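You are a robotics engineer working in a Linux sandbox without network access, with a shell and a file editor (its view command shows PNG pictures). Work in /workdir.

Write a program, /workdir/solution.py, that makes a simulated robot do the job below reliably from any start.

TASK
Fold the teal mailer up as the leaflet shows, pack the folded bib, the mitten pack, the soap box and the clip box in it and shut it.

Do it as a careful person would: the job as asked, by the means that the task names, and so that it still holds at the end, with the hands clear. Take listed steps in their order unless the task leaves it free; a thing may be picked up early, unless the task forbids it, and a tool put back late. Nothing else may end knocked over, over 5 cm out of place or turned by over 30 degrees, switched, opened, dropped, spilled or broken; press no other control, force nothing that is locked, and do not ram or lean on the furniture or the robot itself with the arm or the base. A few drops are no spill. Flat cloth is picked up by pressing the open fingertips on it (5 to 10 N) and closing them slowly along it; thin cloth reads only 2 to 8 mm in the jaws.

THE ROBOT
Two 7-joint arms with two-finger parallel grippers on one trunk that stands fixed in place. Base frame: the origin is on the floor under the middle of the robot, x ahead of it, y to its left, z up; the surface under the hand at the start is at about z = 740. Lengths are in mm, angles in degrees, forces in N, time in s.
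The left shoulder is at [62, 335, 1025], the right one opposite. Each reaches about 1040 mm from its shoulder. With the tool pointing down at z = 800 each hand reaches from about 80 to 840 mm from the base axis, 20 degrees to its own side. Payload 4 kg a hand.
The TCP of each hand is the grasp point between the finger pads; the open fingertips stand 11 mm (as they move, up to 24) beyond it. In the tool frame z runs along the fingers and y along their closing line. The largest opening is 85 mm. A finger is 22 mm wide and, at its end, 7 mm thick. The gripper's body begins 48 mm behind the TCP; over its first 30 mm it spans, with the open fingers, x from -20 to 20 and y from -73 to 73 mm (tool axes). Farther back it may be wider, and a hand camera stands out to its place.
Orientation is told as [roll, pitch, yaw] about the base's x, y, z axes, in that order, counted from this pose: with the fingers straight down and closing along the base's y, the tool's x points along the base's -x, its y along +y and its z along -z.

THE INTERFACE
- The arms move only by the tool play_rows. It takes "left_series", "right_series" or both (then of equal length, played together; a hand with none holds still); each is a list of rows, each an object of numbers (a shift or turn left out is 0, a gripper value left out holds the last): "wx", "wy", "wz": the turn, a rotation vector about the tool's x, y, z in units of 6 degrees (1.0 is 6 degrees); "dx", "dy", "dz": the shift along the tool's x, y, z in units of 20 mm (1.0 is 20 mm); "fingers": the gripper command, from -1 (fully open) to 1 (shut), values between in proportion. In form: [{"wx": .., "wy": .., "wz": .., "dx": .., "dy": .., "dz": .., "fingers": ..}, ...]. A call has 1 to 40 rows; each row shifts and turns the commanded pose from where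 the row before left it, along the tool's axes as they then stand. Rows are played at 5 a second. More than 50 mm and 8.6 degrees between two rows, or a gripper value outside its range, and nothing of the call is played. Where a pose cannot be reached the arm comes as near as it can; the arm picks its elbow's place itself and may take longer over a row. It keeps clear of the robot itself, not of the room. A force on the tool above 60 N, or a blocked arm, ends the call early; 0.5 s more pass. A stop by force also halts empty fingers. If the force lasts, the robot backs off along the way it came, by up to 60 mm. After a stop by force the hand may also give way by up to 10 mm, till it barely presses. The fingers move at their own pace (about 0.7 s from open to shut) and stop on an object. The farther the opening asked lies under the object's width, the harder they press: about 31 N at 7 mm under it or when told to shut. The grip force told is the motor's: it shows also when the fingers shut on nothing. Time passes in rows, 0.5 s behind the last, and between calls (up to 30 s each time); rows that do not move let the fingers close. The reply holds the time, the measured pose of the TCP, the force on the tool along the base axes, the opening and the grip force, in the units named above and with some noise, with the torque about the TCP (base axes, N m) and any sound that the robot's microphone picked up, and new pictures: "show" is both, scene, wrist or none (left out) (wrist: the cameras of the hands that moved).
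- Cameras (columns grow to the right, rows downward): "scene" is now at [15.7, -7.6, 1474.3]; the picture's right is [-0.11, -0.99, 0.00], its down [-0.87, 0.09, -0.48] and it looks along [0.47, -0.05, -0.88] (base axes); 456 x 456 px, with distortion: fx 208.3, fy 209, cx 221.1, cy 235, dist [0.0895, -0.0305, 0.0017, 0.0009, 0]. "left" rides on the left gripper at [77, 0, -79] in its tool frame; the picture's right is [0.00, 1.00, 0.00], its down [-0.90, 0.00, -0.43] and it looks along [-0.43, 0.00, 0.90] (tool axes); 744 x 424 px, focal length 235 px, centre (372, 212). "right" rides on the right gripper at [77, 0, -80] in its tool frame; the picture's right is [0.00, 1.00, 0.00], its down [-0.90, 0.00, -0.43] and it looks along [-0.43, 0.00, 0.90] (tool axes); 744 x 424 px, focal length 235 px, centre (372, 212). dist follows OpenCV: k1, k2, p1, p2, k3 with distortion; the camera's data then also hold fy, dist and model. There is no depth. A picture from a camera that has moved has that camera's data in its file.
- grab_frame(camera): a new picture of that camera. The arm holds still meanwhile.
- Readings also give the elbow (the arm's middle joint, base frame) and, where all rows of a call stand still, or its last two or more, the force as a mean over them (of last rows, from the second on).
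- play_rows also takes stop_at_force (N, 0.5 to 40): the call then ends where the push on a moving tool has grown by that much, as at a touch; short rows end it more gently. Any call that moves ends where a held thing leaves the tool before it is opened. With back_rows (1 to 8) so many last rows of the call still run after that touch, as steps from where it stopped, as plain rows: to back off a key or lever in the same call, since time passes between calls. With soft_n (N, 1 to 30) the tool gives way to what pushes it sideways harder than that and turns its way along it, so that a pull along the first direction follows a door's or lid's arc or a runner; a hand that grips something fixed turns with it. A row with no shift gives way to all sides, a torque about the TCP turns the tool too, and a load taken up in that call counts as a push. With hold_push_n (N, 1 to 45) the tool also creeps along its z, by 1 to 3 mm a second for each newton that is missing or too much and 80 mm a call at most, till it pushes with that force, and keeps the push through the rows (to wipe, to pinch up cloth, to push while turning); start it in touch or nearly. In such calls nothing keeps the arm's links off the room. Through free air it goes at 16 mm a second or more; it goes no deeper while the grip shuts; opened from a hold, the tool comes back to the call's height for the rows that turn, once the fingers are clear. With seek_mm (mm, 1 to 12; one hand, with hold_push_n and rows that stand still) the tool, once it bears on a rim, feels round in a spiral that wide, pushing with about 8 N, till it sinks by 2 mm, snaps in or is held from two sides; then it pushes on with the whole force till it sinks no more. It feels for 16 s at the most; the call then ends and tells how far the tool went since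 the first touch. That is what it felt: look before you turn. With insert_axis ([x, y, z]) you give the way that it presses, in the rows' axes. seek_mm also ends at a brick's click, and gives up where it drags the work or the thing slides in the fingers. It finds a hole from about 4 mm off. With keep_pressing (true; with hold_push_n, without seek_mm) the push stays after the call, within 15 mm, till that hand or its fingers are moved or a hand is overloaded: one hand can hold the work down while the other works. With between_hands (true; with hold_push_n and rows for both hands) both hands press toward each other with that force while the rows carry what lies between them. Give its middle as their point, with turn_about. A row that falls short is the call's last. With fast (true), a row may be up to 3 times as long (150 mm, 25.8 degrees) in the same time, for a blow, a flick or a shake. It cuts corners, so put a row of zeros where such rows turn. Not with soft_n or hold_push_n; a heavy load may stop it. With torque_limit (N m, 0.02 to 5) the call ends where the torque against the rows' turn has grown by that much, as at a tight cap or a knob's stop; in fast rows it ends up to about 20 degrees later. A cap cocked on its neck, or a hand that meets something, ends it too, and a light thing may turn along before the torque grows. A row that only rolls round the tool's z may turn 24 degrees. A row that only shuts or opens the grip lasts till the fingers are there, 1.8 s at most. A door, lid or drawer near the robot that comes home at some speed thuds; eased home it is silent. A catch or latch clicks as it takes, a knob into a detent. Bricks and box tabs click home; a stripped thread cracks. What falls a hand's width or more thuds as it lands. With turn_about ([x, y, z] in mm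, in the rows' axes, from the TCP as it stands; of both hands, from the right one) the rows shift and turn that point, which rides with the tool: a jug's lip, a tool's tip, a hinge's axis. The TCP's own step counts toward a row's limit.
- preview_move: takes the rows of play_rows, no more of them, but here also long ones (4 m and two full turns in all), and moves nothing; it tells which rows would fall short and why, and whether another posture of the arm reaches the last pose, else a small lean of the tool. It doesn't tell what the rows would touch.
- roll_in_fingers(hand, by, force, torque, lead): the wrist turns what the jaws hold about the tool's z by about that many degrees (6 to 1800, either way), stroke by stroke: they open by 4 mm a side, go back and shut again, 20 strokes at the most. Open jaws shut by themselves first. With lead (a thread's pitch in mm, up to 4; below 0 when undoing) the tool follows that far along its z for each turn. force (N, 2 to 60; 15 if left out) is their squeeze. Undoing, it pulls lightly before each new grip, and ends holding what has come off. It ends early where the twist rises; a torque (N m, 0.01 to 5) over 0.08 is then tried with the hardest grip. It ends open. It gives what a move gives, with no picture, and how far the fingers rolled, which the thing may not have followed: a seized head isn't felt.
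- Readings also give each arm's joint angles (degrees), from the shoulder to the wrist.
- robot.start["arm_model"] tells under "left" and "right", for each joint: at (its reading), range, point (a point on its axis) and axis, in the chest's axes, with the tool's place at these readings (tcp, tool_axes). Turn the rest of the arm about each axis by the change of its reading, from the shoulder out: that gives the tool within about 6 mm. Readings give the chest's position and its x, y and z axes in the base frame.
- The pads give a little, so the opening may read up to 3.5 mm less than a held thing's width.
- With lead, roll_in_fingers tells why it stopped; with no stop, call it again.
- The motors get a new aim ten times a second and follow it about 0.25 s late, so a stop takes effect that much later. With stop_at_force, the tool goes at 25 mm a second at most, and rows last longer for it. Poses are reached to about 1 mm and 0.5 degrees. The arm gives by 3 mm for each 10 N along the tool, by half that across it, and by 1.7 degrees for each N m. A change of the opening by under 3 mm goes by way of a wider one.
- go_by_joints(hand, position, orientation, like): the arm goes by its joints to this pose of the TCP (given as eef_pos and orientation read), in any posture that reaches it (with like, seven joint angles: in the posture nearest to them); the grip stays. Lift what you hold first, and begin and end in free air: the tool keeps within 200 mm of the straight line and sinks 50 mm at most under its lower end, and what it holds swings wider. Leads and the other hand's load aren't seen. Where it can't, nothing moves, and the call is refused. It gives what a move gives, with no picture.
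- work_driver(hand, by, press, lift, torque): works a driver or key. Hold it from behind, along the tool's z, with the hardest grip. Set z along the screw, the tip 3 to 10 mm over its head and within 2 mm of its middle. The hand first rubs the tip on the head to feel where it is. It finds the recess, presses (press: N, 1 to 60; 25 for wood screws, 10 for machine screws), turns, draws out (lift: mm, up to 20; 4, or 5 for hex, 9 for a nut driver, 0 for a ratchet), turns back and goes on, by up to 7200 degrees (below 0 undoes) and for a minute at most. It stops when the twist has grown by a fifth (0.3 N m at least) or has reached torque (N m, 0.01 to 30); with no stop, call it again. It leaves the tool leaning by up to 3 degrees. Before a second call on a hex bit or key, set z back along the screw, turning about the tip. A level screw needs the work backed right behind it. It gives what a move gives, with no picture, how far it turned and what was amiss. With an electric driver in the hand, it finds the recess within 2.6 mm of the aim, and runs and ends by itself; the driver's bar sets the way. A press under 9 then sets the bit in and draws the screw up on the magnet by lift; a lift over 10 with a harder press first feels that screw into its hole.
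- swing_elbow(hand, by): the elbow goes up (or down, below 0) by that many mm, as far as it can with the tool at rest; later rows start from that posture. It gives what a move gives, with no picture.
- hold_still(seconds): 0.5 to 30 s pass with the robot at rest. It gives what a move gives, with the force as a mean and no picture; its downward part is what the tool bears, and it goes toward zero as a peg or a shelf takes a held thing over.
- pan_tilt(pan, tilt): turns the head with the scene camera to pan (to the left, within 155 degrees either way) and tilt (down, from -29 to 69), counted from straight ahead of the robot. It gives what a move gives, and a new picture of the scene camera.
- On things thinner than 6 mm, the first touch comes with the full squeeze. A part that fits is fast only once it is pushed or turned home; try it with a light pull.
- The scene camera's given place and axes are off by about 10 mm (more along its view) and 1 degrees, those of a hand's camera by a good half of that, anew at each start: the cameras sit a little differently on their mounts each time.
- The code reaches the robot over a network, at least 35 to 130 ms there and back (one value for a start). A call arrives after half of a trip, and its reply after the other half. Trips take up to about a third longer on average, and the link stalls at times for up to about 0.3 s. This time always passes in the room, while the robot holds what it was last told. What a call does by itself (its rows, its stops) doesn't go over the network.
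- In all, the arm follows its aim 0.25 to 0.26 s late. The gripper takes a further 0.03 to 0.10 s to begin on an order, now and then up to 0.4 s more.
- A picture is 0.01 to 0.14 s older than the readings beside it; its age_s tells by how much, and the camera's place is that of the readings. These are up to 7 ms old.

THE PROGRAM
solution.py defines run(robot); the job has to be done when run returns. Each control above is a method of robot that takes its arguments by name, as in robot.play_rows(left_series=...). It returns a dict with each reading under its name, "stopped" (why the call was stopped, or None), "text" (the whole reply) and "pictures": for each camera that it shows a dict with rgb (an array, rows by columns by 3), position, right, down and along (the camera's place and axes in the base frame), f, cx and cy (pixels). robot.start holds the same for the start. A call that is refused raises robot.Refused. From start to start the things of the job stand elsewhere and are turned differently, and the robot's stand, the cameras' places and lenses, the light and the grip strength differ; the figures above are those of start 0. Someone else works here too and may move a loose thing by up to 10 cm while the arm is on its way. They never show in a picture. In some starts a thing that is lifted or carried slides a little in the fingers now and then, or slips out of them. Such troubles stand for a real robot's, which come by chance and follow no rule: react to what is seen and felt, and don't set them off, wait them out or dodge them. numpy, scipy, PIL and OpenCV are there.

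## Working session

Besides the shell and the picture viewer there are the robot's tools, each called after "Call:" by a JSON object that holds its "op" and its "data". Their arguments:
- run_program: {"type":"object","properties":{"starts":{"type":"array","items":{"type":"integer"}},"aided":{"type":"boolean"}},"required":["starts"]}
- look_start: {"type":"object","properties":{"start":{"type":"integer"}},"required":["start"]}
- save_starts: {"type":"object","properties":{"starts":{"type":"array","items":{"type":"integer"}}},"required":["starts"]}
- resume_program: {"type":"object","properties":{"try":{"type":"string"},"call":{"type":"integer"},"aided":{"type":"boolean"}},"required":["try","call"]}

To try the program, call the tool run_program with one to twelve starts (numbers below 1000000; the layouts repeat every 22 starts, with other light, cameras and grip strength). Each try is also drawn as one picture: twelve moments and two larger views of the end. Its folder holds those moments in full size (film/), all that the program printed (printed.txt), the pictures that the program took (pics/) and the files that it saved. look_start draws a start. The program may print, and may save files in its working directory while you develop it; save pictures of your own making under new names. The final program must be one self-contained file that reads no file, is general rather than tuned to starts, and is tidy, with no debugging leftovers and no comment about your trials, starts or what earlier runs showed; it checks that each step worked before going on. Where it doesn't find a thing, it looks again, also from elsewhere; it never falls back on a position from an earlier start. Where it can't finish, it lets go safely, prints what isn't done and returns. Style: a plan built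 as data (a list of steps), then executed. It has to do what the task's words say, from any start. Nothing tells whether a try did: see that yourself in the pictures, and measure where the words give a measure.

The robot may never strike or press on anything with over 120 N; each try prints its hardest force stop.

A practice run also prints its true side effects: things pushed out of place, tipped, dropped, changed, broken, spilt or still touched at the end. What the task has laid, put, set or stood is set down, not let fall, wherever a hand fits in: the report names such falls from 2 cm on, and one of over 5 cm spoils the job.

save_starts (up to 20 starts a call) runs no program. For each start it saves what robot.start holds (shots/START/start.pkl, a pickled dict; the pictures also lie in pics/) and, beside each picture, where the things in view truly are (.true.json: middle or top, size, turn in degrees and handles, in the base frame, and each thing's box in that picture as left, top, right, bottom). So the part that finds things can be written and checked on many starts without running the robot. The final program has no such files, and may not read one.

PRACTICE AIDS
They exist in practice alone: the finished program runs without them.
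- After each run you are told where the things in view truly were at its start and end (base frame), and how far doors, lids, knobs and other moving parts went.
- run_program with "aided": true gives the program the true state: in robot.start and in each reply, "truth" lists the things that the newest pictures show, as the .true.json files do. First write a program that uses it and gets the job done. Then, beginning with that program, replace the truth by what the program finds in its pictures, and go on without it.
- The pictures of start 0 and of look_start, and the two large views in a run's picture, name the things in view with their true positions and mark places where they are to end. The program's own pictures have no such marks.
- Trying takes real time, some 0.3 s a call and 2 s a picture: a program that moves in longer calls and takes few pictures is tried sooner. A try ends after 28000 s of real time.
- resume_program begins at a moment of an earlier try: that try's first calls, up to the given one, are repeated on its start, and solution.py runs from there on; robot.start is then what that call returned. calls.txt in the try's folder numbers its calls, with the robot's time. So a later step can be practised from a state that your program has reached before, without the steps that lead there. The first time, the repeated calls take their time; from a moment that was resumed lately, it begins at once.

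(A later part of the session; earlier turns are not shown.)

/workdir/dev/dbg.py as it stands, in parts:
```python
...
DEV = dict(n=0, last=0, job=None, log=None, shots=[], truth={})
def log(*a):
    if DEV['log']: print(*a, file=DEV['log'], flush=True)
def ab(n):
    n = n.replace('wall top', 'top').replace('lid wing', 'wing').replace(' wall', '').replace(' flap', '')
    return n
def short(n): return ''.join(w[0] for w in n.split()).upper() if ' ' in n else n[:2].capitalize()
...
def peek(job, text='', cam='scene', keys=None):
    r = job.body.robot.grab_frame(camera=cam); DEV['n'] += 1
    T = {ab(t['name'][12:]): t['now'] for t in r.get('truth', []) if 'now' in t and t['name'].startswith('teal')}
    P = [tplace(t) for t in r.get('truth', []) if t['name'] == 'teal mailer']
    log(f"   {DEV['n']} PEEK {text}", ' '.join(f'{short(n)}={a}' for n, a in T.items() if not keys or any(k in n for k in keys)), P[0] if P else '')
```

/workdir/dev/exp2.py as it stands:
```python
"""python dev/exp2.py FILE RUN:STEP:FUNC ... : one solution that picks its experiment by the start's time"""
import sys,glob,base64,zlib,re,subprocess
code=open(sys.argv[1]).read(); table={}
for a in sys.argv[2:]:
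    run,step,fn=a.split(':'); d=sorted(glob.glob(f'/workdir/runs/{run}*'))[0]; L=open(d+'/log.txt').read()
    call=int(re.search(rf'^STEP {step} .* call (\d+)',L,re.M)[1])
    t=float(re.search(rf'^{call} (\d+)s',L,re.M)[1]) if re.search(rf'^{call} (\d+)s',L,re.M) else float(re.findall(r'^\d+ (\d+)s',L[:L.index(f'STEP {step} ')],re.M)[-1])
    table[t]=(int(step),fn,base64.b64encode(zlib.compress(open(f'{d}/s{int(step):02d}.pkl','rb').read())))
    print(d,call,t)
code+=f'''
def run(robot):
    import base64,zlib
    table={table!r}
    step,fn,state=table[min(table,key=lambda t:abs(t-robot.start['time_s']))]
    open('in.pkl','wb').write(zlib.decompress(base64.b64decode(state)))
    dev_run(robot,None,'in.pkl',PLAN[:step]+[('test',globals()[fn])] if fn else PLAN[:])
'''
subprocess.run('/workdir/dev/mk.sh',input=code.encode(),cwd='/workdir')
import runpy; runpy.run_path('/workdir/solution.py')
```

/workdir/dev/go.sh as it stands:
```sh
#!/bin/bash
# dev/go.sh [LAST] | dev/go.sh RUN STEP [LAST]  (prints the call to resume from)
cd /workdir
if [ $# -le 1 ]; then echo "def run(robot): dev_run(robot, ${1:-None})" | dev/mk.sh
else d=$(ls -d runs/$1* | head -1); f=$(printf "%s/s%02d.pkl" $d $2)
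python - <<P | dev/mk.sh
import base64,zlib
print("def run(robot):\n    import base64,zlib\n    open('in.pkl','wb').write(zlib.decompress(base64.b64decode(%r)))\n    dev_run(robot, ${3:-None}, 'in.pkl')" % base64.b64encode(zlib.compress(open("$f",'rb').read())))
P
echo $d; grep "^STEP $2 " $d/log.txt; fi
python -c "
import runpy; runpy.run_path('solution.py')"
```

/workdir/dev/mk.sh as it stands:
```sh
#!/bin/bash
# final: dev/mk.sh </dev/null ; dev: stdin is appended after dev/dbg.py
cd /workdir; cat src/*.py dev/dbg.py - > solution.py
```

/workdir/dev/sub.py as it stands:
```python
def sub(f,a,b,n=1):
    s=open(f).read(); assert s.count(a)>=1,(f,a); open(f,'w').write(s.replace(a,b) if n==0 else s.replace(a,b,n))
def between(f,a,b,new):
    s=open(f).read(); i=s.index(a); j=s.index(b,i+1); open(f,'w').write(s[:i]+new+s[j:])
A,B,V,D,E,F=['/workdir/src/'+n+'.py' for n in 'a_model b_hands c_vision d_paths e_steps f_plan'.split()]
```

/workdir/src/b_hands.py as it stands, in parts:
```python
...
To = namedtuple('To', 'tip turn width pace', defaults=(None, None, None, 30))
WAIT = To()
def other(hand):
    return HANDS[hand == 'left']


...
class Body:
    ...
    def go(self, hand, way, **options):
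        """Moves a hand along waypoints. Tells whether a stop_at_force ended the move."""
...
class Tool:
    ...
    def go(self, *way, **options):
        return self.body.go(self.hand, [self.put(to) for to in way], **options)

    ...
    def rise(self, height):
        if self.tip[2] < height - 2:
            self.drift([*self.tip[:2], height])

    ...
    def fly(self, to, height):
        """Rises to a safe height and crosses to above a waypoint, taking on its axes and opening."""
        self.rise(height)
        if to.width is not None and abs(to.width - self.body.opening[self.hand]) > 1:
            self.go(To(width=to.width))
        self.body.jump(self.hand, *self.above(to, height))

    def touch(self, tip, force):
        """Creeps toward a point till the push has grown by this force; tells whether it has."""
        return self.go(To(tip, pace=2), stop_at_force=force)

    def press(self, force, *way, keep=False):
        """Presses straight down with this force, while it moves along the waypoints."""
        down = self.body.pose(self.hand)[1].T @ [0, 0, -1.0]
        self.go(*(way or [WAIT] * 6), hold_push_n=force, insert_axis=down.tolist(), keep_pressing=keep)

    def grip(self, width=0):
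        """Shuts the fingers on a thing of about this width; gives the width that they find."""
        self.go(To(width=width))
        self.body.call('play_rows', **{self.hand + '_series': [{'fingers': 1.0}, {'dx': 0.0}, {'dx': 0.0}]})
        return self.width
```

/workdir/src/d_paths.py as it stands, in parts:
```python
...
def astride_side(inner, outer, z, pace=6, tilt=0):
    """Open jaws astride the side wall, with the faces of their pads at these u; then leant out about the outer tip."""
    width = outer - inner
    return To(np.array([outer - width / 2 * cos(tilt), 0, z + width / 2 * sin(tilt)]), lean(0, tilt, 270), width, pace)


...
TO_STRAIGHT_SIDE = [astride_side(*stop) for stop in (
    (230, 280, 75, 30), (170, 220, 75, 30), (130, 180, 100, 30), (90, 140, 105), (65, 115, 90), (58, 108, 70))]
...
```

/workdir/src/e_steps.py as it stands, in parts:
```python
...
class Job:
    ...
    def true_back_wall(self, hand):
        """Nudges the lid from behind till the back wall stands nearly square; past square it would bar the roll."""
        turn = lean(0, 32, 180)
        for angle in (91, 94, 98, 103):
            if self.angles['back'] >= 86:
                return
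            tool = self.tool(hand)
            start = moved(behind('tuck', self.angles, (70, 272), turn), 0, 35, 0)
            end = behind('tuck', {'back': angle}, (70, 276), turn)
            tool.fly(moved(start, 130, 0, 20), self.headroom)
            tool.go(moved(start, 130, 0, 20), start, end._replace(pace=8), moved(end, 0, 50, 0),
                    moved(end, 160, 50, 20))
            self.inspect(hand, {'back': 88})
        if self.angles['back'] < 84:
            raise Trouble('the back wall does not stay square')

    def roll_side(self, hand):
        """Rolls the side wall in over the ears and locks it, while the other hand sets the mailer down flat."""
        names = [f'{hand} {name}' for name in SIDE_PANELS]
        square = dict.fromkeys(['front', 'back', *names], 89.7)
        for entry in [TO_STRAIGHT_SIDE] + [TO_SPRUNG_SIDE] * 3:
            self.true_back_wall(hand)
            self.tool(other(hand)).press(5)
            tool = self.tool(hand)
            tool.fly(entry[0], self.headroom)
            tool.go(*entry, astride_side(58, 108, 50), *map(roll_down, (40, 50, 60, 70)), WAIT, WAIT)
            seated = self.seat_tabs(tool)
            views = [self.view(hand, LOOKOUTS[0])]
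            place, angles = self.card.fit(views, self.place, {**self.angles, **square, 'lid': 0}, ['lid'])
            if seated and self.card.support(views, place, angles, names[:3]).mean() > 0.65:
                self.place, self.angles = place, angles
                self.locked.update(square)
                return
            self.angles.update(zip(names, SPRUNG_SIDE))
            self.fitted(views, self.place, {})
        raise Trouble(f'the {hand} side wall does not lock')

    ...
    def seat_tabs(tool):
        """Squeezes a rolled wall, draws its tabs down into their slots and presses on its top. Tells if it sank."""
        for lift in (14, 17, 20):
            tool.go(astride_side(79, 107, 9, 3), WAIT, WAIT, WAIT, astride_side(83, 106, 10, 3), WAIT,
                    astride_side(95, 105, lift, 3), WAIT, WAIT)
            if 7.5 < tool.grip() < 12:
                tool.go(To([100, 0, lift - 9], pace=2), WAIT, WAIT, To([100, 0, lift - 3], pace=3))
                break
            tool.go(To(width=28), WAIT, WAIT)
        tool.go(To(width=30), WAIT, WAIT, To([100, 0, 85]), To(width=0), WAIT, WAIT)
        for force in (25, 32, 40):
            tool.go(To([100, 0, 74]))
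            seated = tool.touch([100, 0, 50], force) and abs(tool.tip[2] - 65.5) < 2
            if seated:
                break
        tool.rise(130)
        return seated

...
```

View /tmp/a.png

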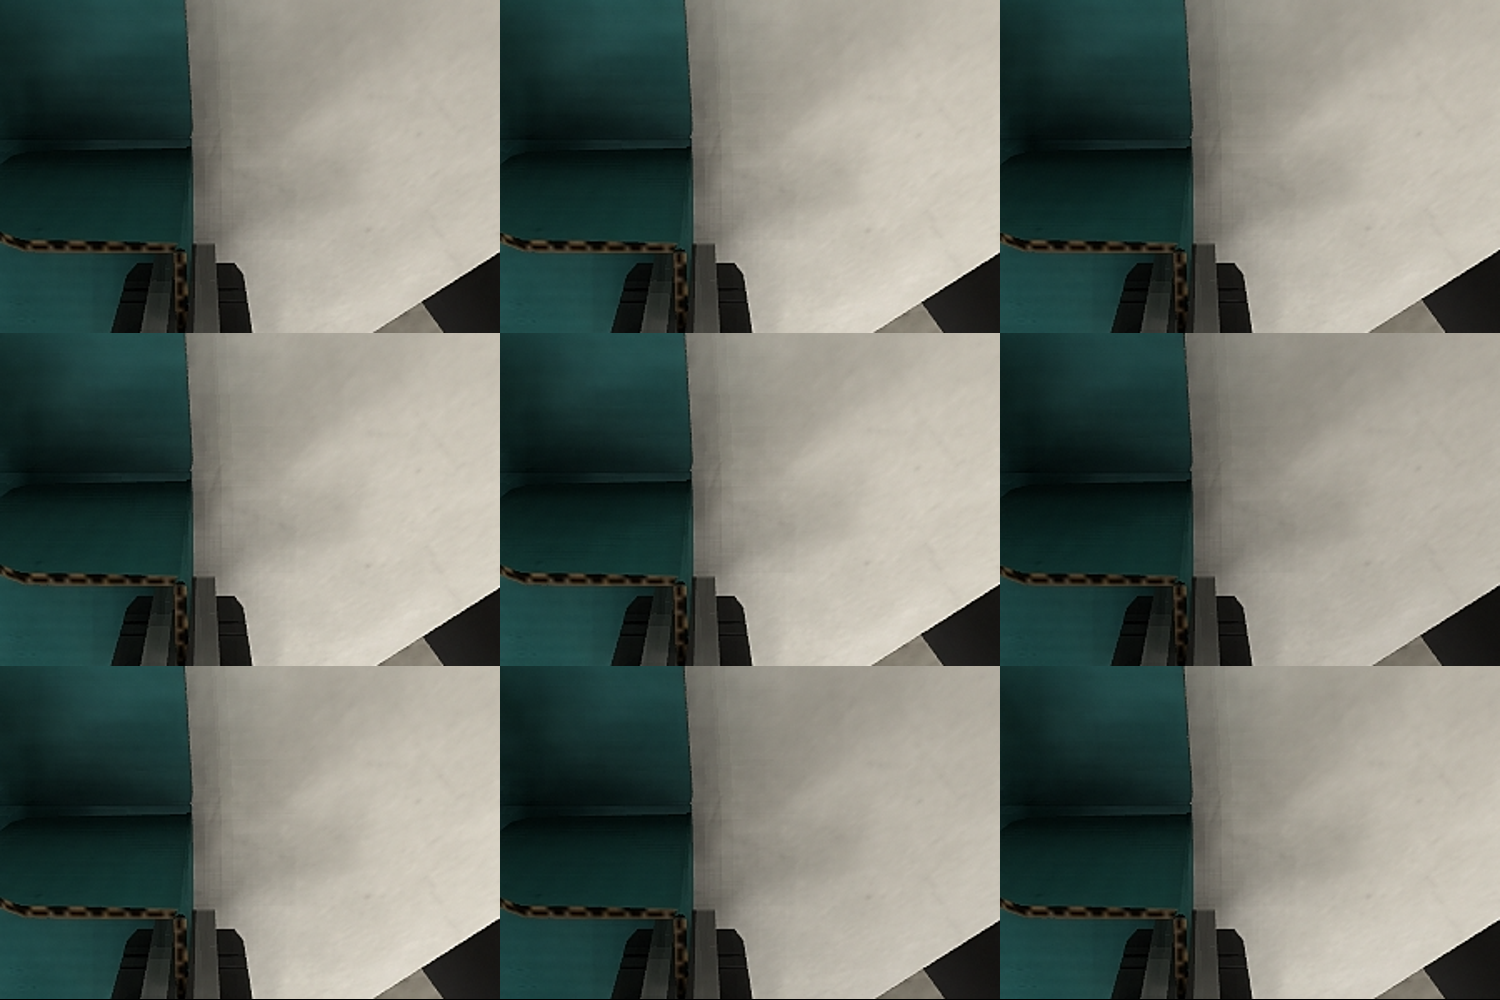

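```bash
cd /workdir; cat > /tmp/x1.py <<'P'
K=['left outer','left top','left inner']
def pk(job,t):
    peek(job,t,'right',K)
def x1(job):
    hand='left'
    job.true_back_wall(hand)
    job.tool('right').press(5)
    tool=job.tool(hand); entry=TO_STRAIGHT_SIDE
    tool.fly(entry[0], job.headroom)
    tool.go(*entry, astride_side(58, 108, 50), *map(roll_down, (40, 50, 60, 70)), WAIT, WAIT)
    lift=14
    tool.go(astride_side(79, 107, 9, 3), WAIT, WAIT, WAIT, astride_side(83, 106, 10, 3), WAIT, astride_side(95, 105, lift, 3), WAIT, WAIT)
    tool.grip(); pk(job,'gripped')
    for f in (8,12,16,20):
        tool.press(f); pk(job,f'drawn {f}')
    tool.go(To(width=30), WAIT, WAIT); pk(job,'open')
    tool.go(To([100, 0, 85]), To(width=0), WAIT, WAIT); pk(job,'up')
    tool.go(To([100, 0, 74]))
    tool.touch([100, 0, 33], 25); pk(job,'pressed')
    tool.rise(130); pk(job,'end')
P
python dev/exp2.py /tmp/x1.py 073_start25:14:x1 068_start63:14:x1 | tail -2
```

```text
/workdir/runs/073_start25 219 936.0Traceback (most recent call last):
  File "/workdir/dev/exp2.py", line 5, in <module>
    run,step,fn=a.split(':'); d=sorted(glob.glob(f'/workdir/runs/{run}*'))[0]; L=open(d+'/log.txt').read()
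                                                                                 ~~~~^^^^^^^^^^^^^^
FileNotFoundError: [Errno 2] No such file or directory: '/workdir/runs/068_start63/log.txt'
```

Call:
{"op": "resume_program", "data": {"try": "073_start25", "call": 219, "aided": true}}

```text
start 25: the program ran to its end; ended at 999 s after 32 calls; force stops 0; side effects: gift mailer front is still touched; picture: runs/075_start25/film.png
truly, at the start (base frame, mm): teal mailer middle [507.0, -370.0, 741.0], turned -140.0 degrees; folded bib middle [701.0, -105.0, 748.0], turned -30.0 degrees; teal mailer inside top [510.0, -373.0, 743.0], turned -140.0 degrees; mitten pack middle [888.0, -422.0, 748.0], turned 55.0 degrees; clip box middle [278.0, -568.0, 748.0], turned 51.0 degrees; teal mailer right lid wing middle [535.0, -585.0, 741.0], turned to 0.0 degrees (shut 90.0, open 0.0); teal mailer right back ear middle [467.0, -521.0, 741.0], turned to 0.0 degrees (shut 90.0, open 0.0); teal mailer right outer wall middle [403.0, -456.0, 741.0], turned to -0.0 degrees (shut 90.0, open 0.0); teal mailer lid middle [624.0, -511.0, 741.0], turned to -0.0 degrees (shut 90.0, open 0.0); teal mailer right wall top middle [376.0, -478.0, 741.0], turned to 0.0 degrees (shut 90.0, open 0.0); teal mailer back wall middle [566.0, -441.0, 741.0], turned to -0.0 degrees (shut 90.0, open 0.0); teal mailer right inner wall middle [350.0, -500.0, 741.0], turned to 0.0 degrees (shut 90.0, open 0.0); teal mailer tuck flap middle [679.0, -577.0, 741.0], turned to -0.0 degrees (shut 90.0, open 0.0); teal mailer left front ear middle [547.0, -219.0, 741.0], turned to -0.0 degrees (shut 90.0, open 0.0); teal mailer right front ear middle [352.0, -381.0, 741.0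], turned to -0.0 degrees (shut 90.0, open 0.0); mailer leaflet middle [716.0, -790.0, 873.0], turned -136.0 degrees
truly, at the end (base frame, mm): teal mailer middle [511.0, -276.0, 742.0], turned -90.0 degrees; folded bib middle [572.0, -689.0, 748.0], turned -90.0 degrees; teal mailer inside top [515.0, -276.0, 743.0], turned -90.0 degrees; mitten pack middle [888.0, -422.0, 748.0], turned 55.0 degrees; clip box middle [278.0, -568.0, 748.0], turned 51.0 degrees; teal mailer right front ear middle [476.0, -375.0, 773.0], turned to 91.6 degrees (shut 90.0, open 0.0); teal mailer front wall middle [449.0, -276.0, 773.0], turned to 88.6 degrees (shut 90.0, open 0.0); teal mailer left lid wing middle [583.0, -161.0, 864.0], turned to 5.5 degrees (shut 90.0, open 0.0); teal mailer left inner wall middle [511.0, -161.0, 811.0], turned to 71.3 degrees (shut 90.0, open 0.0); teal mailer right outer wall middle [511.0, -403.0, 762.0], turned to 40.9 degrees (shut 90.0, open 0.0); teal mailer right wall top middle [511.0, -430.0, 785.0], turned to 1.1 degrees (shut 90.0, open 0.0); teal mailer right back ear middle [548.0, -376.0, 775.0], turned to 89.3 degrees (shut 90.0, open 0.0); teal mailer left wall top middle [511.0, -133.0, 795.0], turned to 32.6 degrees (shut 90.0, open 0.0); teal mailer right inner wall middle [511.0, -455.0, 809.0], turned to 1.2 degrees (shut 90.0, open 0.0); teal mailer lid middle [585.0, -276.0, 863.0], turned to 0.1 degrees (shut 90.0, open 0.0); teal mailer left back ear middle [548.0, -178.0, 775.0], turned to 94.3 degrees (shut 90.0, open 0.0)
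truly, parts that move: teal mailer right lid wing turns from 90 (shut) to 0 (open) degrees: 0 at the start, 0 to 0.2 on the way, 0.2 at the end; teal mailer right back ear turns from 90 (shut) to 0 (open) degrees: 0 at the start, 0 to 89.5 on the way, 89.3 at the end; teal mailer right outer wall turns from 90 (shut) to 0 (open) degrees: -0 at the start, -0 to 41 on the way, 40.9 at the end; teal mailer lid turns from 90 (shut) to 0 (open) degrees: -0 at the start, -0 to 1.1 on the way, 0.1 at the end; teal mailer right wall top turns from 90 (shut) to 0 (open) degrees: 0 at the start, 0 to 1.2 on the way, 1.1 at the end; teal mailer back wall turns from 90 (shut) to 0 (open) degrees: -0 at the start, -0 to 92.2 on the way, 92.2 at the end; teal mailer right inner wall turns from 90 (shut) to 0 (open) degrees: 0 at the start, 0 to 1.2 on the way, 1.2 at the end; teal mailer tuck flap turns from 90 (shut) to 0 (open) degrees: -0 at the start, -0 to -0 on the way, -0 at the end
done 86s
```

```bash
cd /workdir; tail -n +12 runs/075_start25/log.txt | cut -c1-200
```

```text
230 977s play l tip[86.4  0.3 33.8] F[ 5.6 -2.6 17.6] w41.1 j7 121 oF[1.  0.8 4. ] 
231 978s play l tip[89.9  0.5 32.8] F[ 6.1 -3.2 22.7] w35.1 j7 120 oF[1.2 1.1 3.8] 
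   232 PEEK rolled LT=49.0 LI=110.3 LO=89.3 LBE=89.4 RBE=89.4 [278. 511.   0.]
233 980s play l tip[90.5  0.7 30.1] F[ 7.1 -4.4 27.5] w33.7 j7 120 oF[1.5 0.2 4.5] 
   234 PEEK down LI=112.2 LT=52.6 LO=89.5 LBE=89.4 RBE=89.4 [278. 511.   0.]
235 982s play l tip[98.8  1.7 17.1] F[-0.2  1.6  5.7] w10.4 j7 120 oF[ 0.6 -0.1  4.6] 
236 983s play l tip[99.7  1.7 16.8] F[0.2 2.9 5.3] w9.4 j7 120 oF[2.4 0.6 5.7] 
237 984s play l tip[99.7  1.4 16.7] F[-0.1  1.8  6.2] w9.4 j7 120 oF[1.7 0.3 5.4] 
   238 PEEK gripped LI=121.5 LO=90.4 LT=58.0 LBE=90.0 RBE=89.4 [278. 510.   0.]
239 987s play l tip[99.7  1.3 16.6] F[ 6.2 -3.  18.1] w9.4 j7 120 oF[ 3.1 -0.1  5.9] 
   240 PEEK drawn LI=120.8 LO=90.4 LT=58.7 LBE=90.0 RBE=89.4 [278. 510.   0.]
241 988s play l tip[99.7  1.3 16.6] F[ 5.5 -1.4 11.7] w9.4 j7 120 oF[ 2.7 -0.3  5.9] 
   242 PEEK back LI=120.5 LO=90.4 LT=59.0 LBE=90.0 RBE=89.4 [278. 510.   0.]
243 990s play l tip[99.7 -0.5 11.4] F[-1.5 -0.9  0.1] w29.8 j7 120 oF[ 1.3 -0.7  5.7] 
   244 PEEK open LO=89.7 LI=114.0 LT=54.0 LBE=89.5 RBE=89.4 [278. 510.   0.]
245 993s play l tip[99.8  0.7 84.5] F[0.8 0.5 0. ] w0.0 j7 122 oF[-0.5 -0.7  5.9] 
   246 PEEK up LI=71.3 LT=32.6 LBE=87.9 LO=51.5 RBE=89.3 [276. 510.   0.]
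247 994s play l tip[99.6  0.4 73. ] F[0.3 0.2 0.1] w0.0 j7 121 oF[-0.8 -0.2  5.3] 
248 998s play l tip[92.2  0.1 66.7] F[ 0.2 -0.2  1. ] w0.0 j7 121 oF[ 0.4 -0.8  0.6] stopped in row 16 (left hand): the force on the tool changed by as much as was asked; the commanded pose now lies o
   249 PEEK pressed LI=82.2 LT=35.9 LBE=100.4 LO=56.0 RBE=89.3 [276. 510.   0.]
250 999s play l tip[ 92.5   1.5 129. ] F[ 0.4 -0.2 -1.7] w0.0 j7 123 oF[0.1 0.4 0.9] 
   251 PEEK end LI=71.3 RBE=89.3 LT=32.6 LBE=94.3 [276. 511.   0.]
```

```bash
cd /workdir; for d in $(grep -l "PEEK.*LT=\|PEEK.*RT=" runs/0[5-7]*/log.txt | grep -v "07[45]"); do echo == $d; grep -B1 "PEEK" $d | cut -c1-130 | head -34; done 2>/dev/null | head -150
```

```text
== runs/059_start2/log.txt
457 1501s play r tip[ 37.6   7.  150. ] F[4.3 6.5 8.7] w58.3 j7 35 oF[ 1.1 -3.6 18.4] 
   458 PEEK 25 LT=91.8 Tu=105.8 LO=90.4 LI=87.5 LFE=90.0 LW=91.0 Li=10.8 LBE=90.0 RW=95.3 RT=91.4 [  9. 513.  -3.]
--
460 1506s play r tip[ 33.9 -10.4 108. ] F[0.2 1.8 6.3] w61.9 j7 33 oF[-0.5  0.6  0.7] 
   461 PEEK 45 LT=91.8 LO=89.6 LI=87.6 Tu=122.6 Li=25.1 LBE=89.5 LFE=89.6 RW=95.3 LW=91.0 RT=91.4 [ 10. 500.  -2.]
--
463 1508s play r tip[ 33.8 -14.  103.4] F[-0.8 -1.5  6.4] w63.5 j7 33 oF[ 0.7 -0.3 -1.1] 
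   464 PEEK 52 LT=91.8 LO=89.6 LI=87.6 Li=25.5 LBE=89.5 Tu=123.0 LFE=89.5 RW=95.3 LW=90.9 RT=91.4 [ 10. 495.  -1.]
465 1509s play r tip[ 33.9 -13.6 102.4] F[ 2.7  0.7 13.1] w62.0 j7 32 oF[-1.  -0.1  0. ] 
   466 PEEK 58 LT=91.8 LO=89.6 LI=87.6 Li=26.3 LBE=89.5 Tu=124.8 LFE=89.5 RW=95.3 LW=90.9 RT=91.4 [ 10. 495.  -1.]
467 1510s play r tip[ 33.7 -14.6 101.7] F[ 2.4  0.8 16.5] w62.8 j7 31 oF[ 0.2  0.4 -0.6] 
   468 PEEK 62 LT=91.8 LO=89.6 LI=87.6 Li=27.1 LBE=89.5 Tu=124.1 LFE=89.5 RW=95.3 LW=90.9 RT=91.4 [ 10. 495.  -1.]
469 1511s play r tip[ 33.9 -16.  100.9] F[ 3.9  0.1 18.9] w64.4 j7 30 oF[-0.2  0.3 -0.1] 
   470 PEEK 66 LT=91.8 LO=89.6 LI=87.6 Li=28.3 LBE=89.5 Tu=122.8 LFE=89.5 RW=95.3 LW=90.9 RT=91.4 [ 10. 495.  -1.]
471 1513s play r tip[ 33.5 -17.6  99.3] F[ 6.3 -2.1 30.1] w65.2 j7 29 oF[-0.2 -0.3  0.2] 
   472 PEEK 76 LT=91.8 LO=89.6 LI=87.6 Li=30.2 LBE=89.5 Tu=121.8 LFE=89.5 LW=90.9 RW=95.3 RT=91.4 [ 10. 495.  -1.]
== runs/060_start13/log.txt
232 889s play l tip[115.6   0.  103.9] F[2.  0.1 0.2] w49.9 j7 135 oF[ 1.9 -1.2  0.5] 
   233 PEEK [115.   0. 105.] LI=12.8 RFE=88.2 LT=15.7 LW=0.1 Fr=88.5 LO=90.4 LFE=90.0 LBE=90.0 [  5. 516.  -1.]
   234 PEEK  LI=12.7 RFE=88.2 LT=15.6 LW=0.1 Fr=88.5 LO=90.4 LFE=90.0 LBE=90.0 [  5. 517.  -2.]
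235 890s play l tip[90.8  0.2 90.5] F[1.8 0.1 1.1] w50.9 j7 133 oF[2.  0.  0.5] 
   236 PEEK [90.  0. 90.] LI=12.9 LT=43.4 RFE=88.2 LW=0.1 LO=90.4 Fr=88.5 LFE=90.0 LBE=90.0 [  5. 517.  -2.]
   237 PEEK  LI=12.9 LT=43.4 RFE=88.2 LW=0.1 LO=90.4 Fr=88.5 LFE=90.0 LBE=90.0 [  5. 517.  -2.]
238 892s play l tip[84.1  0.9 69.7] F[ 1.4 -0.1  1.6] w50.5 j7 132 oF[ 1.   0.7 -0.7] 
   239 PEEK [83.  0. 70.] LT=74.6 LI=12.0 RFE=88.2 LO=90.4 LFE=90.0 LBE=90.0 Fr=88.6 LW=0.1 [  5. 517.  -2.]
   240 PEEK  LT=74.6 LI=11.9 RFE=88.2 LO=90.4 LFE=90.0 LBE=90.0 Fr=88.6 LW=0.1 [  5. 517.  -2.]
241 894s play l tip[82.3  0.3 49.8] F[-0.4  0.9  1.7] w50.0 j7 130 oF[ 0.3 -0.4 -1.4] 
   242 PEEK [83.  0. 50.] LT=99.2 LI=11.7 LO=90.4 RFE=88.2 LFE=90.0 LBE=90.0 Fr=88.7 LW=0.1 [  4. 516.  -1.]
   243 PEEK  LT=99.2 LI=11.7 LO=90.4 RFE=88.2 LFE=90.0 LBE=90.0 Fr=88.7 LW=0.1 [  4. 516.  -1.]
244 895s play l tip[81.2  0.4 31.3] F[ 0.4 -0.3  2.2] w50.2 j7 130 oF[ 0.4  0.5 -0.3] 
   245 PEEK [80.9  0.  31.6] LI=30.2 LT=99.6 LO=90.4 LFE=90.0 LBE=90.0 RFE=88.2 Fr=88.8 RBE=87.5 [  4. 516.  -1.]
   246 PEEK  LI=30.2 LT=99.6 LO=90.4 LFE=90.0 LBE=90.0 RFE=88.1 Fr=88.8 RBE=87.5 [  4. 516.  -1.]
247 897s play l tip[83.7  0.1 24.3] F[-2.6 -0.7  0.4] w44.5 j7 130 oF[-2.3  0.8 -0.7] 
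   248 PEEK [84.  0. 25.] LI=39.5 LO=90.3 LT=99.3 LBE=89.8 LFE=89.8 RFE=88.1 Fr=88.6 RBE=87.5 [  3. 516.  -1.]
   249 PEEK  LI=39.7 LO=90.2 LT=99.3 LBE=89.8 LFE=89.8 RFE=88.1 Fr=88.6 RBE=87.5 [  3. 516.  -1.]
250 898s play l tip[87.8  1.2 19.7] F[-1.5 -0.4  1.5] w34.7 j7 130 oF[-0.5  0.6  0.1] 
   251 PEEK [87.7  0.  19.6] LI=51.0 LO=90.2 LT=99.3 LBE=89.8 LFE=89.8 RFE=88.1 Fr=88.6 RBE=87.5 [  4. 516.  -1.]
   252 PEEK  LI=51.0 LO=90.2 LT=99.3 LBE=89.8 LFE=89.8 RFE=88.1 Fr=88.6 RBE=87.5 [  4. 516.  -1.]
253 899s play l tip[91.4  0.1 15.5] F[-1.1 -0.4  1.4] w29.1 j7 130 oF[-0.8 -0.1 -1. ] 
   254 PEEK [91.7  0.  15.6] LI=59.8 LO=90.1 LT=99.2 LBE=89.7 LFE=89.7 RFE=88.1 Fr=88.7 RBE=87.5 [  4. 516.  -1.]
   255 PEEK  LI=59.8 LO=90.1 LT=99.2 LBE=89.7 LFE=89.7 RFE=88.1 Fr=88.7 RBE=87.5 [  4. 516.  -1.]
--
259 906s play l tip[100.1  -0.1  14.1] F[-0.9 -0.6 -0.4] w9.8 j7 130 oF[-1.2 -0.4  0.3] 
   260 PEEK grip LI=98.8 LO=89.7 LT=81.6 LBE=89.5 LFE=89.5 RFE=88.1 Fr=88.4 RBE=87.4 [  4. 516.  -1.]
   261 PEEK  LI=98.8 LO=89.7 LT=81.6 LBE=89.5 LFE=89.5 RFE=88.1 Fr=88.4 RBE=87.4 [  4. 516.  -1.]
262 908s play l tip[100.4   0.1  13.7] F[-0.3 -0.5  0.8] w30.8 j7 130 oF[-0.7  0.3  1.1] 
   263 PEEK open LO=89.6 LI=97.6 LT=81.7 LBE=89.5 LFE=89.5 RFE=88.1 Fr=88.3 RBE=87.4 [  4. 516.  -1.]
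   264 PEEK  LO=89.6 LI=97.6 LT=81.7 LBE=89.5 LFE=89.5 RFE=88.1 Fr=88.3 RBE=87.4 [  4. 516.  -1.]
== runs/062_start13/log.txt
252 956s play l tip[84.2 -0.1 49.3] F[0.3 0.3 3.5] w50.0 j7 130 oF[ 1.1  0.9 -1.7] 
   253 PEEK  LT=99.3 LI=14.1 LO=90.4 RFE=88.1 LFE=90.0 LBE=90.0 Fr=88.5 LW=0.1 [  4. 517.  -2.]
254 959s play l tip[91.8  0.5 15.2] F[-2.9  0.1  2.8] w28.9 j7 129 oF[-1.7  0.5 -0.2] 
   255 PEEK  LI=60.1 LO=90.3 LT=99.0 LBE=89.8 LFE=89.8 RFE=88.1 Fr=88.5 RBE=87.5 [  3. 516.  -1.]
--
258 965s play l tip[101.2  -0.5  12.5] F[-2.5 -0.5  2.1] w9.2 j7 129 oF[-2.9  0.7 -1.3] 
   259 PEEK grip LI=110.3 LO=90.0 LT=69.7 LBE=89.6 LFE=89.6 RFE=88.1 Fr=88.8 RBE=87.4 [  3. 516.  -1.]
260 967s play l tip[100.9   0.5  12.9] F[ 0.2  0.1 -0.4] w30.5 j7 129 oF[-0.2 -0.9  1.3] 
   261 PEEK open LO=89.6 LI=100.9 LT=78.4 LBE=89.5 LFE=89.5 RFE=88.1 Fr=88.5 RBE=87.4 [  4. 516.  -1.]
== runs/064_start13/log.txt
232 896s play l tip[90.9 -0.2 15.1] F[-2.6  0.3  2.3] w28.9 j7 130 oF[-0.9  1.3 -0.6] 
   233 PEEK  LI=59.7 LO=90.3 LT=99.3 LBE=89.8 LFE=89.8 RFE=88.2 Fr=88.6 RBE=87.5 [  4. 516.  -1.]
--
236 901s play l tip[100.2  -0.   18. ] F[ 2.2  1.5 -3.1] w9.3 j7 130 oF[ 1.6 -0.9  3. ] 
   237 PEEK grip LI=108.3 LO=89.9 LT=71.8 LBE=89.6 LFE=89.6 RFE=88.1 Fr=88.9 RBE=87.4 [  3. 516.  -1.]
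238 903s play l tip[98.6  0.5 11.2] F[ 4.3 -5.3 22. ] w9.3 j7 130 oF[ 0.4  0.5 -2.8] 
   239 PEEK press 20 LI=106.5 LO=90.2 LT=73.8 LBE=89.7 LFE=89.7 RFE=88.1 Fr=89.5 RBE=87.4 [  5. 516.  -1.]
240 905s play l tip[98.3  1.1  8.8] F[ 4.8 -6.6 27.9] w9.3 j7 130 oF[ 1.2  1.  -2.4] heard: click, click
   241 PEEK press 30 LO=90.3 LI=99.9 LT=80.4 LBE=89.8 LFE=89.8 RFE=88.1 Fr=89.5 RBE=87.4 [  5. 517.  -1.]
242 907s play l tip[98.2  2.6  2.5] F[ 7.3 -8.6 41.9] w9.3 j7 129 oF[ 1.4  1.5 -3.3] 
   243 PEEK press 42 LO=90.3 LI=99.3 LBE=89.9 LFE=89.8 LT=81.1 RFE=88.1 Fr=89.6 RBE=87.4 [  5. 517.  -1.]
244 914s play l tip[97.   3.  -2.7] F[ 3.2 -3.5 29.6] w38.3 j7 129 oF[-2.4  1.4 -2.5] 
   245 PEEK open LO=89.6 LI=98.2 LBE=89.5 LFE=89.5 RFE=88.1 LT=81.1 Fr=89.6 RBE=87.4 [  5. 517.  -1.]
== runs/066_start13/log.txt
232 896s play l tip[95.2 -1.1 11.3] F[-2.7 -0.3  0. ] w22.1 j7 130 oF[-2.2  0.1  0.9] 
   233 PEEK  LI=84.2 LO=89.0 LT=82.9 LBE=89.5 LFE=89.5 RFE=88.1 Fr=88.5 RBE=87.5 [  3. 515.  -1.]
234 898s play l tip[ 99.1  -0.5 129.8] F[ 0.2  0.1 -0.4] w30.5 j7 134 oF[-0.3  0.4  0.5] 
   235 PEEK open RFE=88.1 LW=0.1 LI=43.3 Fr=88.5 RBE=87.4 LT=55.4 LFE=88.9 [  4. 516.  -1.]
--
251 936s go_b l tip[170.3  36.7 290.8] F[ 0.4  0.4 -0.4] w85.2 j7 148 oF[0.3 1.1 0.7] 
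   253 PEEK  RFE=88.0 Fr=89.0 RBE=87.3 Ba=86.5 LFE=89.5 [  4. 517.  -1.]
== runs/069_start63/log.txt
STEP 1 roll call 0 real 4s
   2 PEEK before RFE=90.8 Fr=87.3 RO=41.1 RT=1.2 RBE=87.7 RI=1.2 Ba=87.8 RW=0.2 Li=1.4 LFE=89.4 [-38. 511.  -2.]
--
5 815s play l tip[82.9 -0.5 51.3] F[0.  0.4 3.1] w50.8 j7 117 oF[ 0.6  1.2 -2. ] 
   6 PEEK astride LT=96.2 LI=16.0 LO=90.4 RFE=90.8 LFE=90.0 LBE=90.0 Fr=87.6 LW=0.2 [-37. 512.  -2.]
7 818s play l tip[90.8  0.5 15.8] F[-1.1 -1.   1.6] w28.5 j7 115 oF[-0.4 -0.  -0.3] 
   8 PEEK rolled LI=59.9 LO=90.2 LT=98.8 LFE=89.8 LBE=89.8 RFE=90.8 Fr=87.7 RBE=87.6 [-37. 511.  -2.]
9 820s play l tip[91.3  0.2 11.5] F[-3.5 -0.8  5.4] w28.9 j7 115 oF[-2.3  0.6 -1.2] 
   10 PEEK 79 LI=60.9 LO=90.0 LT=98.7 LBE=89.6 LFE=89.6 RFE=90.8 Fr=87.9 RBE=87.6 [-38. 511.  -2.]
11 822s play l tip[100.3  -0.6  12.9] F[ 2.   0.5 -1.3] w9.6 j7 116 oF[ 2.2 -0.9  0.9] 
   12 PEEK 95 LI=107.7 LO=89.9 LT=72.4 LBE=89.6 LFE=89.6 RFE=90.7 Fr=87.8 RBE=87.5 [-37. 510.  -2.]
--
14 824s play l tip[100.5  -0.3  12.9] F[1.3 0.5 0.1] w9.3 j7 116 oF[ 2.1 -0.5  0.6] 
   15 PEEK grip LI=107.7 LO=90.0 LT=72.5 LBE=89.6 LFE=89.6 RFE=90.7 Fr=87.7 RBE=87.5 [-37. 510.  -2.]
16 826s play l tip[100.    0.3  12. ] F[ 4.5 -4.2 17. ] w9.3 j7 115 oF[ 1.2 -0.3 -2.5] 
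   17 PEEK down LI=107.4 LO=90.3 LT=72.7 LBE=89.8 LFE=89.8 RFE=90.7 Fr=88.0 RBE=87.5 [-37. 511.  -2.]
--
19 830s play l tip[99.6  0.2 11.5] F[ 1.3 -0.1 -0.4] w30.1 j7 116 oF[-1.  -0.5  0.7] 
   20 PEEK open LI=101.8 LO=89.7 LT=77.4 LBE=89.5 LFE=89.5 RFE=90.7 Fr=87.3 RBE=87.5 [-38. 511.  -2.]
21 833s play l tip[99.9 -0.1 83.8] F[-0.4 -0.4 -0.5] w0.1 j7 120 oF[0.4 0.4 1. ] 
   22 PEEK up LT=77.8 RFE=90.7 LI=101.4 LO=89.7 LW=0.2 Fr=87.3 LFE=89.5 LBE=89.5 [-38. 511.  -2.]
--
24 837s play l tip[99.  -0.5 65.5] F[-1.3 -0.4  0.9] w0.1 j7 120 oF[0.4 0.4 0.4] heard: click, click | stopped in row 12 (left han
   25 PEEK pressed LT=92.9 RFE=90.7 LI=86.5 LO=89.5 LBE=89.5 LFE=89.5 Fr=88.9 LW=0.2 [-36. 512.  -2.]
--
27 841s play l tip[100.3   0.5  65.1] F[ 3.3 -6.3 28.9] w0.1 j7 120 oF[-0.7  1.5 -1.7] 
   28 PEEK pressed LT=93.5 RFE=90.7 LO=90.4 LI=86.5 LBE=90.1 LFE=90.0 LW=0.2 Fr=89.0 [-36. 512.  -2.]
--
32 848s go_b l tip[169.8  37.1 290.5] F[0.2 0.1 0.4] w85.1 j7 153 oF[-0.1 -0.2 -0.2] 
   34 PEEK end RFE=90.7 Fr=88.9 RO=41.0 RT=1.1 RBE=87.5 RI=1.2 Ba=85.6 RW=0.2 Li=0.9 LFE=89.5 [-36. 512.  -2.]
== runs/070_start63/log.txt
6 820s play l tip[92.3  0.7 16.1] F[-1.3  0.2 -0.1] w28.2 j7 116 oF[-1.3  0.6  0.1] 
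   7 PEEK rolled LI=60.5 LO=90.1 LT=98.8 LBE=89.7 LFE=89.7 RFE=90.8 Fr=89.5 RO=41.1 RT=1.2 RBE=87.6 [-37. 512.  -2.]
--
20 857s play l tip[91.5 -1.1 15.1] F[-1.6 -0.7  0.1] w28.6 j7 116 oF[ 1.1 -0.6  6. ] 
   21 PEEK rolled LI=64.9 LO=89.0 LT=93.9 LFE=89.5 LBE=89.4 RFE=90.7 Fr=89.6 RO=41.0 RT=1.1 RBE=87.6 [-37. 512.  -2.]
--
29 874s play l tip[100.7   0.  129.8] F[-0.1  0.5  0.2] w0.0 j7 124 oF[ 0.4 -1.2 -0.4] 
   30 PEEK seated RFE=90.7 LW=0.2 Fr=89.3 RO=41.0 LT=92.3 RT=1.1 RBE=87.5 LI=87.1 LO=89.6 RI=1.1 [-37. 513.  -2.]
```

```bash
cd /workdir; for f in runs/067_*/log.txt runs/071_*/log.txt; do awk '/^STEP 1[3456]/{printf "[%s] ",$2} /^STEP 17/{exit} /^STEP 13/{on=1} on&&/FIT/{match($0,/Ba=[0-9]+\/?[0-9]*/); b=substr($0,RSTART,RLENGTH); match($0,/ t[0-9]+ /); printf "%s%s", b, substr($0,RSTART,RLENGTH)}' $f; echo; done
cat > /tmp/x1.py <<'P'
K=['left outer','left top','left inner']
def pk(job,t):
    r = job.body.robot.grab_frame(camera='right'); DEV['n'] += 1
    T = {short(ab(t['name'][12:])): t['now'] for t in r.get('truth', []) if 'now' in t and t['name'].startswith('teal')}
    log('   PEEK',t,{k:T.get(k) for k in ('LO','LT','LI','LBE','LFE','Ba','Fr')})
def x1(job):
    hand='left'
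    job.tool('right').press(5)
    job.true_back_wall(hand)
    tool=job.tool(hand); entry=TO_STRAIGHT_SIDE
    tool.fly(entry[0], job.headroom)
    tool.go(*entry, astride_side(58, 108, 50)); pk(job,'astride')
    tool.go(*map(roll_down, (40, 50, 60, 70)), WAIT, WAIT); pk(job,'rolled')
    lift=14
    tool.go(astride_side(79, 107, 9, 3), WAIT, WAIT, WAIT, astride_side(83, 106, 10, 3), WAIT, astride_side(95, 105, lift, 3), WAIT, WAIT)
    tool.grip(); pk(job,'gripped')
    for f in (15,25):
        tool.press(f); pk(job,f'drawn {f}')
    tool.go(To(width=30), WAIT, WAIT); pk(job,'open')
    tool.go(To([100, 0, 85]), To(width=0), WAIT, WAIT); pk(job,'up')
    tool.go(To([100, 0, 74]))
    tool.touch([100, 0, 33], 25); pk(job,'pressed')
    tool.rise(130); pk(job,'end')
P
python dev/exp2.py /tmp/x1.py 073_start25:14:x1 | tail -1
```

```text
[13] Ba=74/74 t0 [14] Ba=92/91 t0 [15]  t0 [16] 
[13] Ba=77/77 t0 [14] Ba=92/90 t0 [15]  t0 [16] 
[13] Ba=78/79 t1 [14] Ba=88/88 t1 [15]  t1 [16] 
[13] Ba=77/78 t1 [14] Ba=89/88 t1 [15]  t1 [16] 
[13] Ba=76/76 t0 [14] Ba=90/89 t0 [15]  t0 [16] 
[13] Ba=79/79 t1 [14] Ba=91/90 t1 [15]  t0 [16] 
[13] Ba=72/72 t0 [14] Ba=89/88 t0 [15]  t0 [16] 
[13] Ba=78/78 t0 [14] Ba=92/90 t0 [15]  t0 [16] 
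[13] Ba=77/77 t2 [14] Ba=92/91 t2 [15]  t1 [16] 

[13] Ba=79/79 t0 [14] Ba=92/91 t0 [15]  t0 [16] 
[13] Ba=75/76 t1 [14] Ba=92/91 t1 [15]  t1 [16] 

[13] Ba=75/75 t0 [14] Ba=90/89 t0 [15]  t0 [16] 
[13] Ba=75/75 t1 [14] Ba=90/89 t1 [15]  t1 [16] 
[13] Ba=77/78 t1 [14] Ba=91/91 t1 [15]  t0 [16]  t0 

[13] Ba=76/77 t1 [14] Ba=87/87 t1 [15]  t1 [16] 
/workdir/runs/073_start25 219 936.0
```

Call:
{"op": "resume_program", "data": {"try": "073_start25", "call": 219, "aided": true}}

```text
start 25: the program ran to its end; ended at 999 s after 31 calls; force stops 0; side effects: gift mailer front is still touched; picture: runs/076_start25/film.png
truly, at the start (base frame, mm): teal mailer middle [507.0, -370.0, 741.0], turned -140.0 degrees; folded bib middle [701.0, -105.0, 748.0], turned -30.0 degrees; teal mailer inside top [510.0, -373.0, 743.0], turned -140.0 degrees; mitten pack middle [888.0, -422.0, 748.0], turned 55.0 degrees; clip box middle [278.0, -568.0, 748.0], turned 51.0 degrees; teal mailer right lid wing middle [535.0, -585.0, 741.0], turned to 0.0 degrees (shut 90.0, open 0.0); teal mailer right back ear middle [467.0, -521.0, 741.0], turned to 0.0 degrees (shut 90.0, open 0.0); teal mailer right outer wall middle [403.0, -456.0, 741.0], turned to -0.0 degrees (shut 90.0, open 0.0); teal mailer lid middle [624.0, -511.0, 741.0], turned to -0.0 degrees (shut 90.0, open 0.0); teal mailer right wall top middle [376.0, -478.0, 741.0], turned to 0.0 degrees (shut 90.0, open 0.0); teal mailer back wall middle [566.0, -441.0, 741.0], turned to -0.0 degrees (shut 90.0, open 0.0); teal mailer right inner wall middle [350.0, -500.0, 741.0], turned to 0.0 degrees (shut 90.0, open 0.0); teal mailer tuck flap middle [679.0, -577.0, 741.0], turned to -0.0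 degrees (shut 90.0, open 0.0); teal mailer left front ear middle [547.0, -219.0, 741.0], turned to -0.0 degrees (shut 90.0, open 0.0); teal mailer right front ear middle [352.0, -381.0, 741.0], turned to -0.0 degrees (shut 90.0, open 0.0); mailer leaflet middle [716.0, -790.0, 873.0], turned -136.0 degrees
truly, at the end (base frame, mm): teal mailer middle [510.0, -276.0, 742.0], turned -90.0 degrees; folded bib middle [572.0, -689.0, 748.0], turned -90.0 degrees; teal mailer inside top [514.0, -276.0, 743.0], turned -90.0 degrees; mitten pack middle [888.0, -422.0, 748.0], turned 55.0 degrees; clip box middle [278.0, -568.0, 748.0], turned 51.0 degrees; teal mailer right front ear middle [476.0, -376.0, 772.0], turned to 91.6 degrees (shut 90.0, open 0.0); teal mailer left lid wing middle [569.0, -161.0, 864.0], turned to -0.1 degrees (shut 90.0, open 0.0); teal mailer front wall middle [449.0, -276.0, 773.0], turned to 88.9 degrees (shut 90.0, open 0.0); teal mailer right outer wall middle [510.0, -404.0, 762.0], turned to 40.8 degrees (shut 90.0, open 0.0); teal mailer left wall top middle [510.0, -176.0, 805.0], turned to 90.8 degrees (shut 90.0, open 0.0); teal mailer right wall top middle [510.0, -430.0, 785.0], turned to 1.1 degrees (shut 90.0, open 0.0); teal mailer right back ear middle [543.0, -377.0, 771.0], turned to 89.4 degrees (shut 90.0, open 0.0); teal mailer right inner wall middle [510.0, -455.0, 809.0], turned to 1.2 degrees (shut 90.0, open 0.0); teal mailer left inner wall middle [510.0, -180.0, 774.0], turned to 88.6 degrees (shut 90.0, open 0.0); teal mailer left outer wall middle [510.0, -173.0, 773.0], turned to 89.6 degrees (shut 90.0, open 0.0); teal mailer lid middle [569.0, -277.0, 863.0], turned to -0.0 degrees (shut 90.0, open 0.0)
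truly, parts that move: teal mailer right lid wing turns from 90 (shut) to 0 (open) degrees: 0 at the start, 0 to 0.2 on the way, 0.2 at the end; teal mailer right back ear turns from 90 (shut) to 0 (open) degrees: 0 at the start, 0 to 89.5 on the way, 89.4 at the end; teal mailer right outer wall turns from 90 (shut) to 0 (open) degrees: -0 at the start, -0 to 41 on the way, 40.8 at the end; teal mailer lid turns from 90 (shut) to 0 (open) degrees: -0 at the start, -0 to 0.1 on the way, -0 at the end; teal mailer right wall top turns from 90 (shut) to 0 (open) degrees: 0 at the start, 0 to 1.2 on the way, 1.1 at the end; teal mailer back wall turns from 90 (shut) to 0 (open) degrees: -0 at the start, -0 to 91.7 on the way, 91 at the end; teal mailer right inner wall turns from 90 (shut) to 0 (open) degrees: 0 at the start, 0 to 1.2 on the way, 1.2 at the end; teal mailer tuck flap turns from 90 (shut) to 0 (open) degrees: -0 at the start, -0 to -0 on the way, -0 at the end
done 88s
```

```bash
cd /workdir; cat runs/076_start25/log.txt | cut -c1-200
```

```text
STEP 14 test call 219 real 0s
220 942s play r tip[ 73.6 -60.7  35.7] F[-0.3 -0.8  5.8] w3.0 j7 -106 oF[-0.4 -0.1  0.2] 
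221 944s play l tip[184.   20.5 290. ] F[-0.3  1.2  1. ] w0.0 j7 131 oF[ 0.5 -1.3  7.1] 
222 948s go_b l tip[200.  163.1 279.4] F[0.3 1.  0. ] w0.0 j7 64 oF[1.  0.  4.7] 
223 954s play l tip[228.7 114.4 237.9] F[-0.8 -0.2  0.2] w0.0 j7 72 oF[ 0.4 -0.8  6.4] 
224 956s play l tip[228.7 114.1 278.8] F[-0.3  0.3 -0.7] w0.0 j7 69 oF[0.7 0.5 6.8] 
225 957s play l tip[228.3 113.8 279.5] F[-0.4 -0.3 -0.2] w84.7 j7 69 oF[0.1 0.  5.1] 
226 961s go_b l tip[184.   21.3 290.6] F[-1.1 -0.3 -0.4] w85.4 j7 131 oF[ 0.8 -1.2  7.1] 
   227 FIT True sup 0.96/504 [276.3 510.    0.5] err[0.3 0.  0.5] t0 Fr=90/89 Ba=92/92 RFE=93/92 RBE=91/89 RO=37/41 LFE=95/92 LBE=97 LO=43 (3.5s)
228 966s play l tip[182.1  21.8 289.4] F[ 0.2  0.2 -0.3] w49.5 j7 132 oF[-0.7 -1.1  5.2] 
229 968s go_b l tip[255.   -0.4 289.4] F[-0.3 -0.9  0.4] w49.5 j7 129 oF[0.2 0.3 5.3] 
230 975s play l tip[83.   0.3 50.2] F[-1.1  0.9  2. ] w49.9 j7 120 oF[-0.1  0.   5.9] 
   PEEK astride {'LO': 90.4, 'LT': 98.7, 'LI': 10.9, 'LBE': 93.9, 'LFE': 92.2, 'Ba': None, 'Fr': 89.1}
232 978s play l tip[90.9 -0.4 15.6] F[-1.7  1.3  0.8] w28.6 j7 120 oF[-0.2 -1.1  5.5] 
   PEEK rolled {'LO': 90.4, 'LT': 98.9, 'LI': 59.1, 'LBE': 93.3, 'LFE': 92.0, 'Ba': None, 'Fr': 89.1}
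234 981s play l tip[99.7 -0.3 12.6] F[-0.7  1.   0.2] w11.0 j7 120 oF[ 0.2 -0.8  6.2] 
235 982s play l tip[100.3  -0.2  12.6] F[ 1.9 -0.9  0.3] w9.3 j7 120 oF[ 0.5 -0.2  5. ] 
236 984s play l tip[100.3  -0.   12.6] F[-0.3 -0.4 -0.1] w9.3 j7 120 oF[-0.  -0.4  5.5] 
   PEEK gripped {'LO': 90.0, 'LT': 71.1, 'LI': 109.1, 'LBE': 89.6, 'LFE': 89.6, 'Ba': None, 'Fr': 89.1}
238 986s play l tip[100.2  -0.   12.5] F[ 4.6 -4.3 14.3] w9.3 j7 120 oF[1.2 0.3 5.5] 
   PEEK drawn 15 {'LO': 90.0, 'LT': 71.1, 'LI': 109.1, 'LBE': 89.6, 'LFE': 89.6, 'Ba': None, 'Fr': 89.1}
240 987s play l tip[100.1   0.1  12.5] F[ 9.2 -8.  24.9] w9.3 j7 120 oF[1.2 1.  4.5] 
   PEEK drawn 25 {'LO': 90.0, 'LT': 71.2, 'LI': 109.0, 'LBE': 89.6, 'LFE': 89.6, 'Ba': None, 'Fr': 89.1}
242 989s play l tip[98.9  0.1 -0.1] F[ 0.8 -2.3  8. ] w31.0 j7 119 oF[-0.1 -0.2  4.5] 
   PEEK open {'LO': 89.7, 'LT': 76.4, 'LI': 102.7, 'LBE': 89.6, 'LFE': 89.6, 'Ba': 91.0, 'Fr': 89.2}
244 992s play l tip[101.    1.1  80.4] F[ 0.7 -0.4  0.7] w0.0 j7 121 oF[-0.8 -0.9  5.5] 
   PEEK up {'LO': 89.7, 'LT': 77.0, 'LI': 102.2, 'LBE': 89.6, 'LFE': 89.6, 'Ba': None, 'Fr': 89.2}
246 993s play l tip[100.2  -0.3  73.6] F[-0.1 -0.1 -0.1] w0.0 j7 120 oF[ 1.4 -0.7  5. ] 
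247 997s play l tip[99.1 -0.7 65.4] F[ 0.6 -0.7  1.6] w0.0 j7 120 oF[-0.6 -0.4  1.6] heard: click, click | stopped in row 15 (left hand): the force on the tool changed by as much as was asked; the com
   PEEK pressed {'LO': 89.6, 'LT': 90.8, 'LI': 88.5, 'LBE': 89.7, 'LFE': 89.6, 'Ba': None, 'Fr': 89.0}
249 998s play l tip[100.2  -2.3 129.9] F[-1.  -0.1 -0.6] w0.0 j7 122 oF[-0.7  0.9  1.2] 
   PEEK end {'LO': 89.6, 'LT': 90.8, 'LI': 88.6, 'LBE': None, 'LFE': None, 'Ba': None, 'Fr': 88.9}
```

```bash
cd /workdir; python - <<'P'
exec(open('dev/sub.py').read())
sub(E,"for angle in (91, 94, 98, 103):","for angle in (89, 92, 95, 99, 104):")
sub(E,"""            self.true_back_wall(hand)
            self.tool(other(hand)).press(5)
""","""            self.tool(other(hand)).press(5)
            self.true_back_wall(hand)
""")
sub(E,"seated = tool.touch([100, 0, 50], force)","seated = tool.touch([100, 0, 60 - force], force)")
P
dev/go.sh 073_start25 14
```

```text
runs/073_start25
STEP 14 roll the left side wall in call 219 real 238s
```

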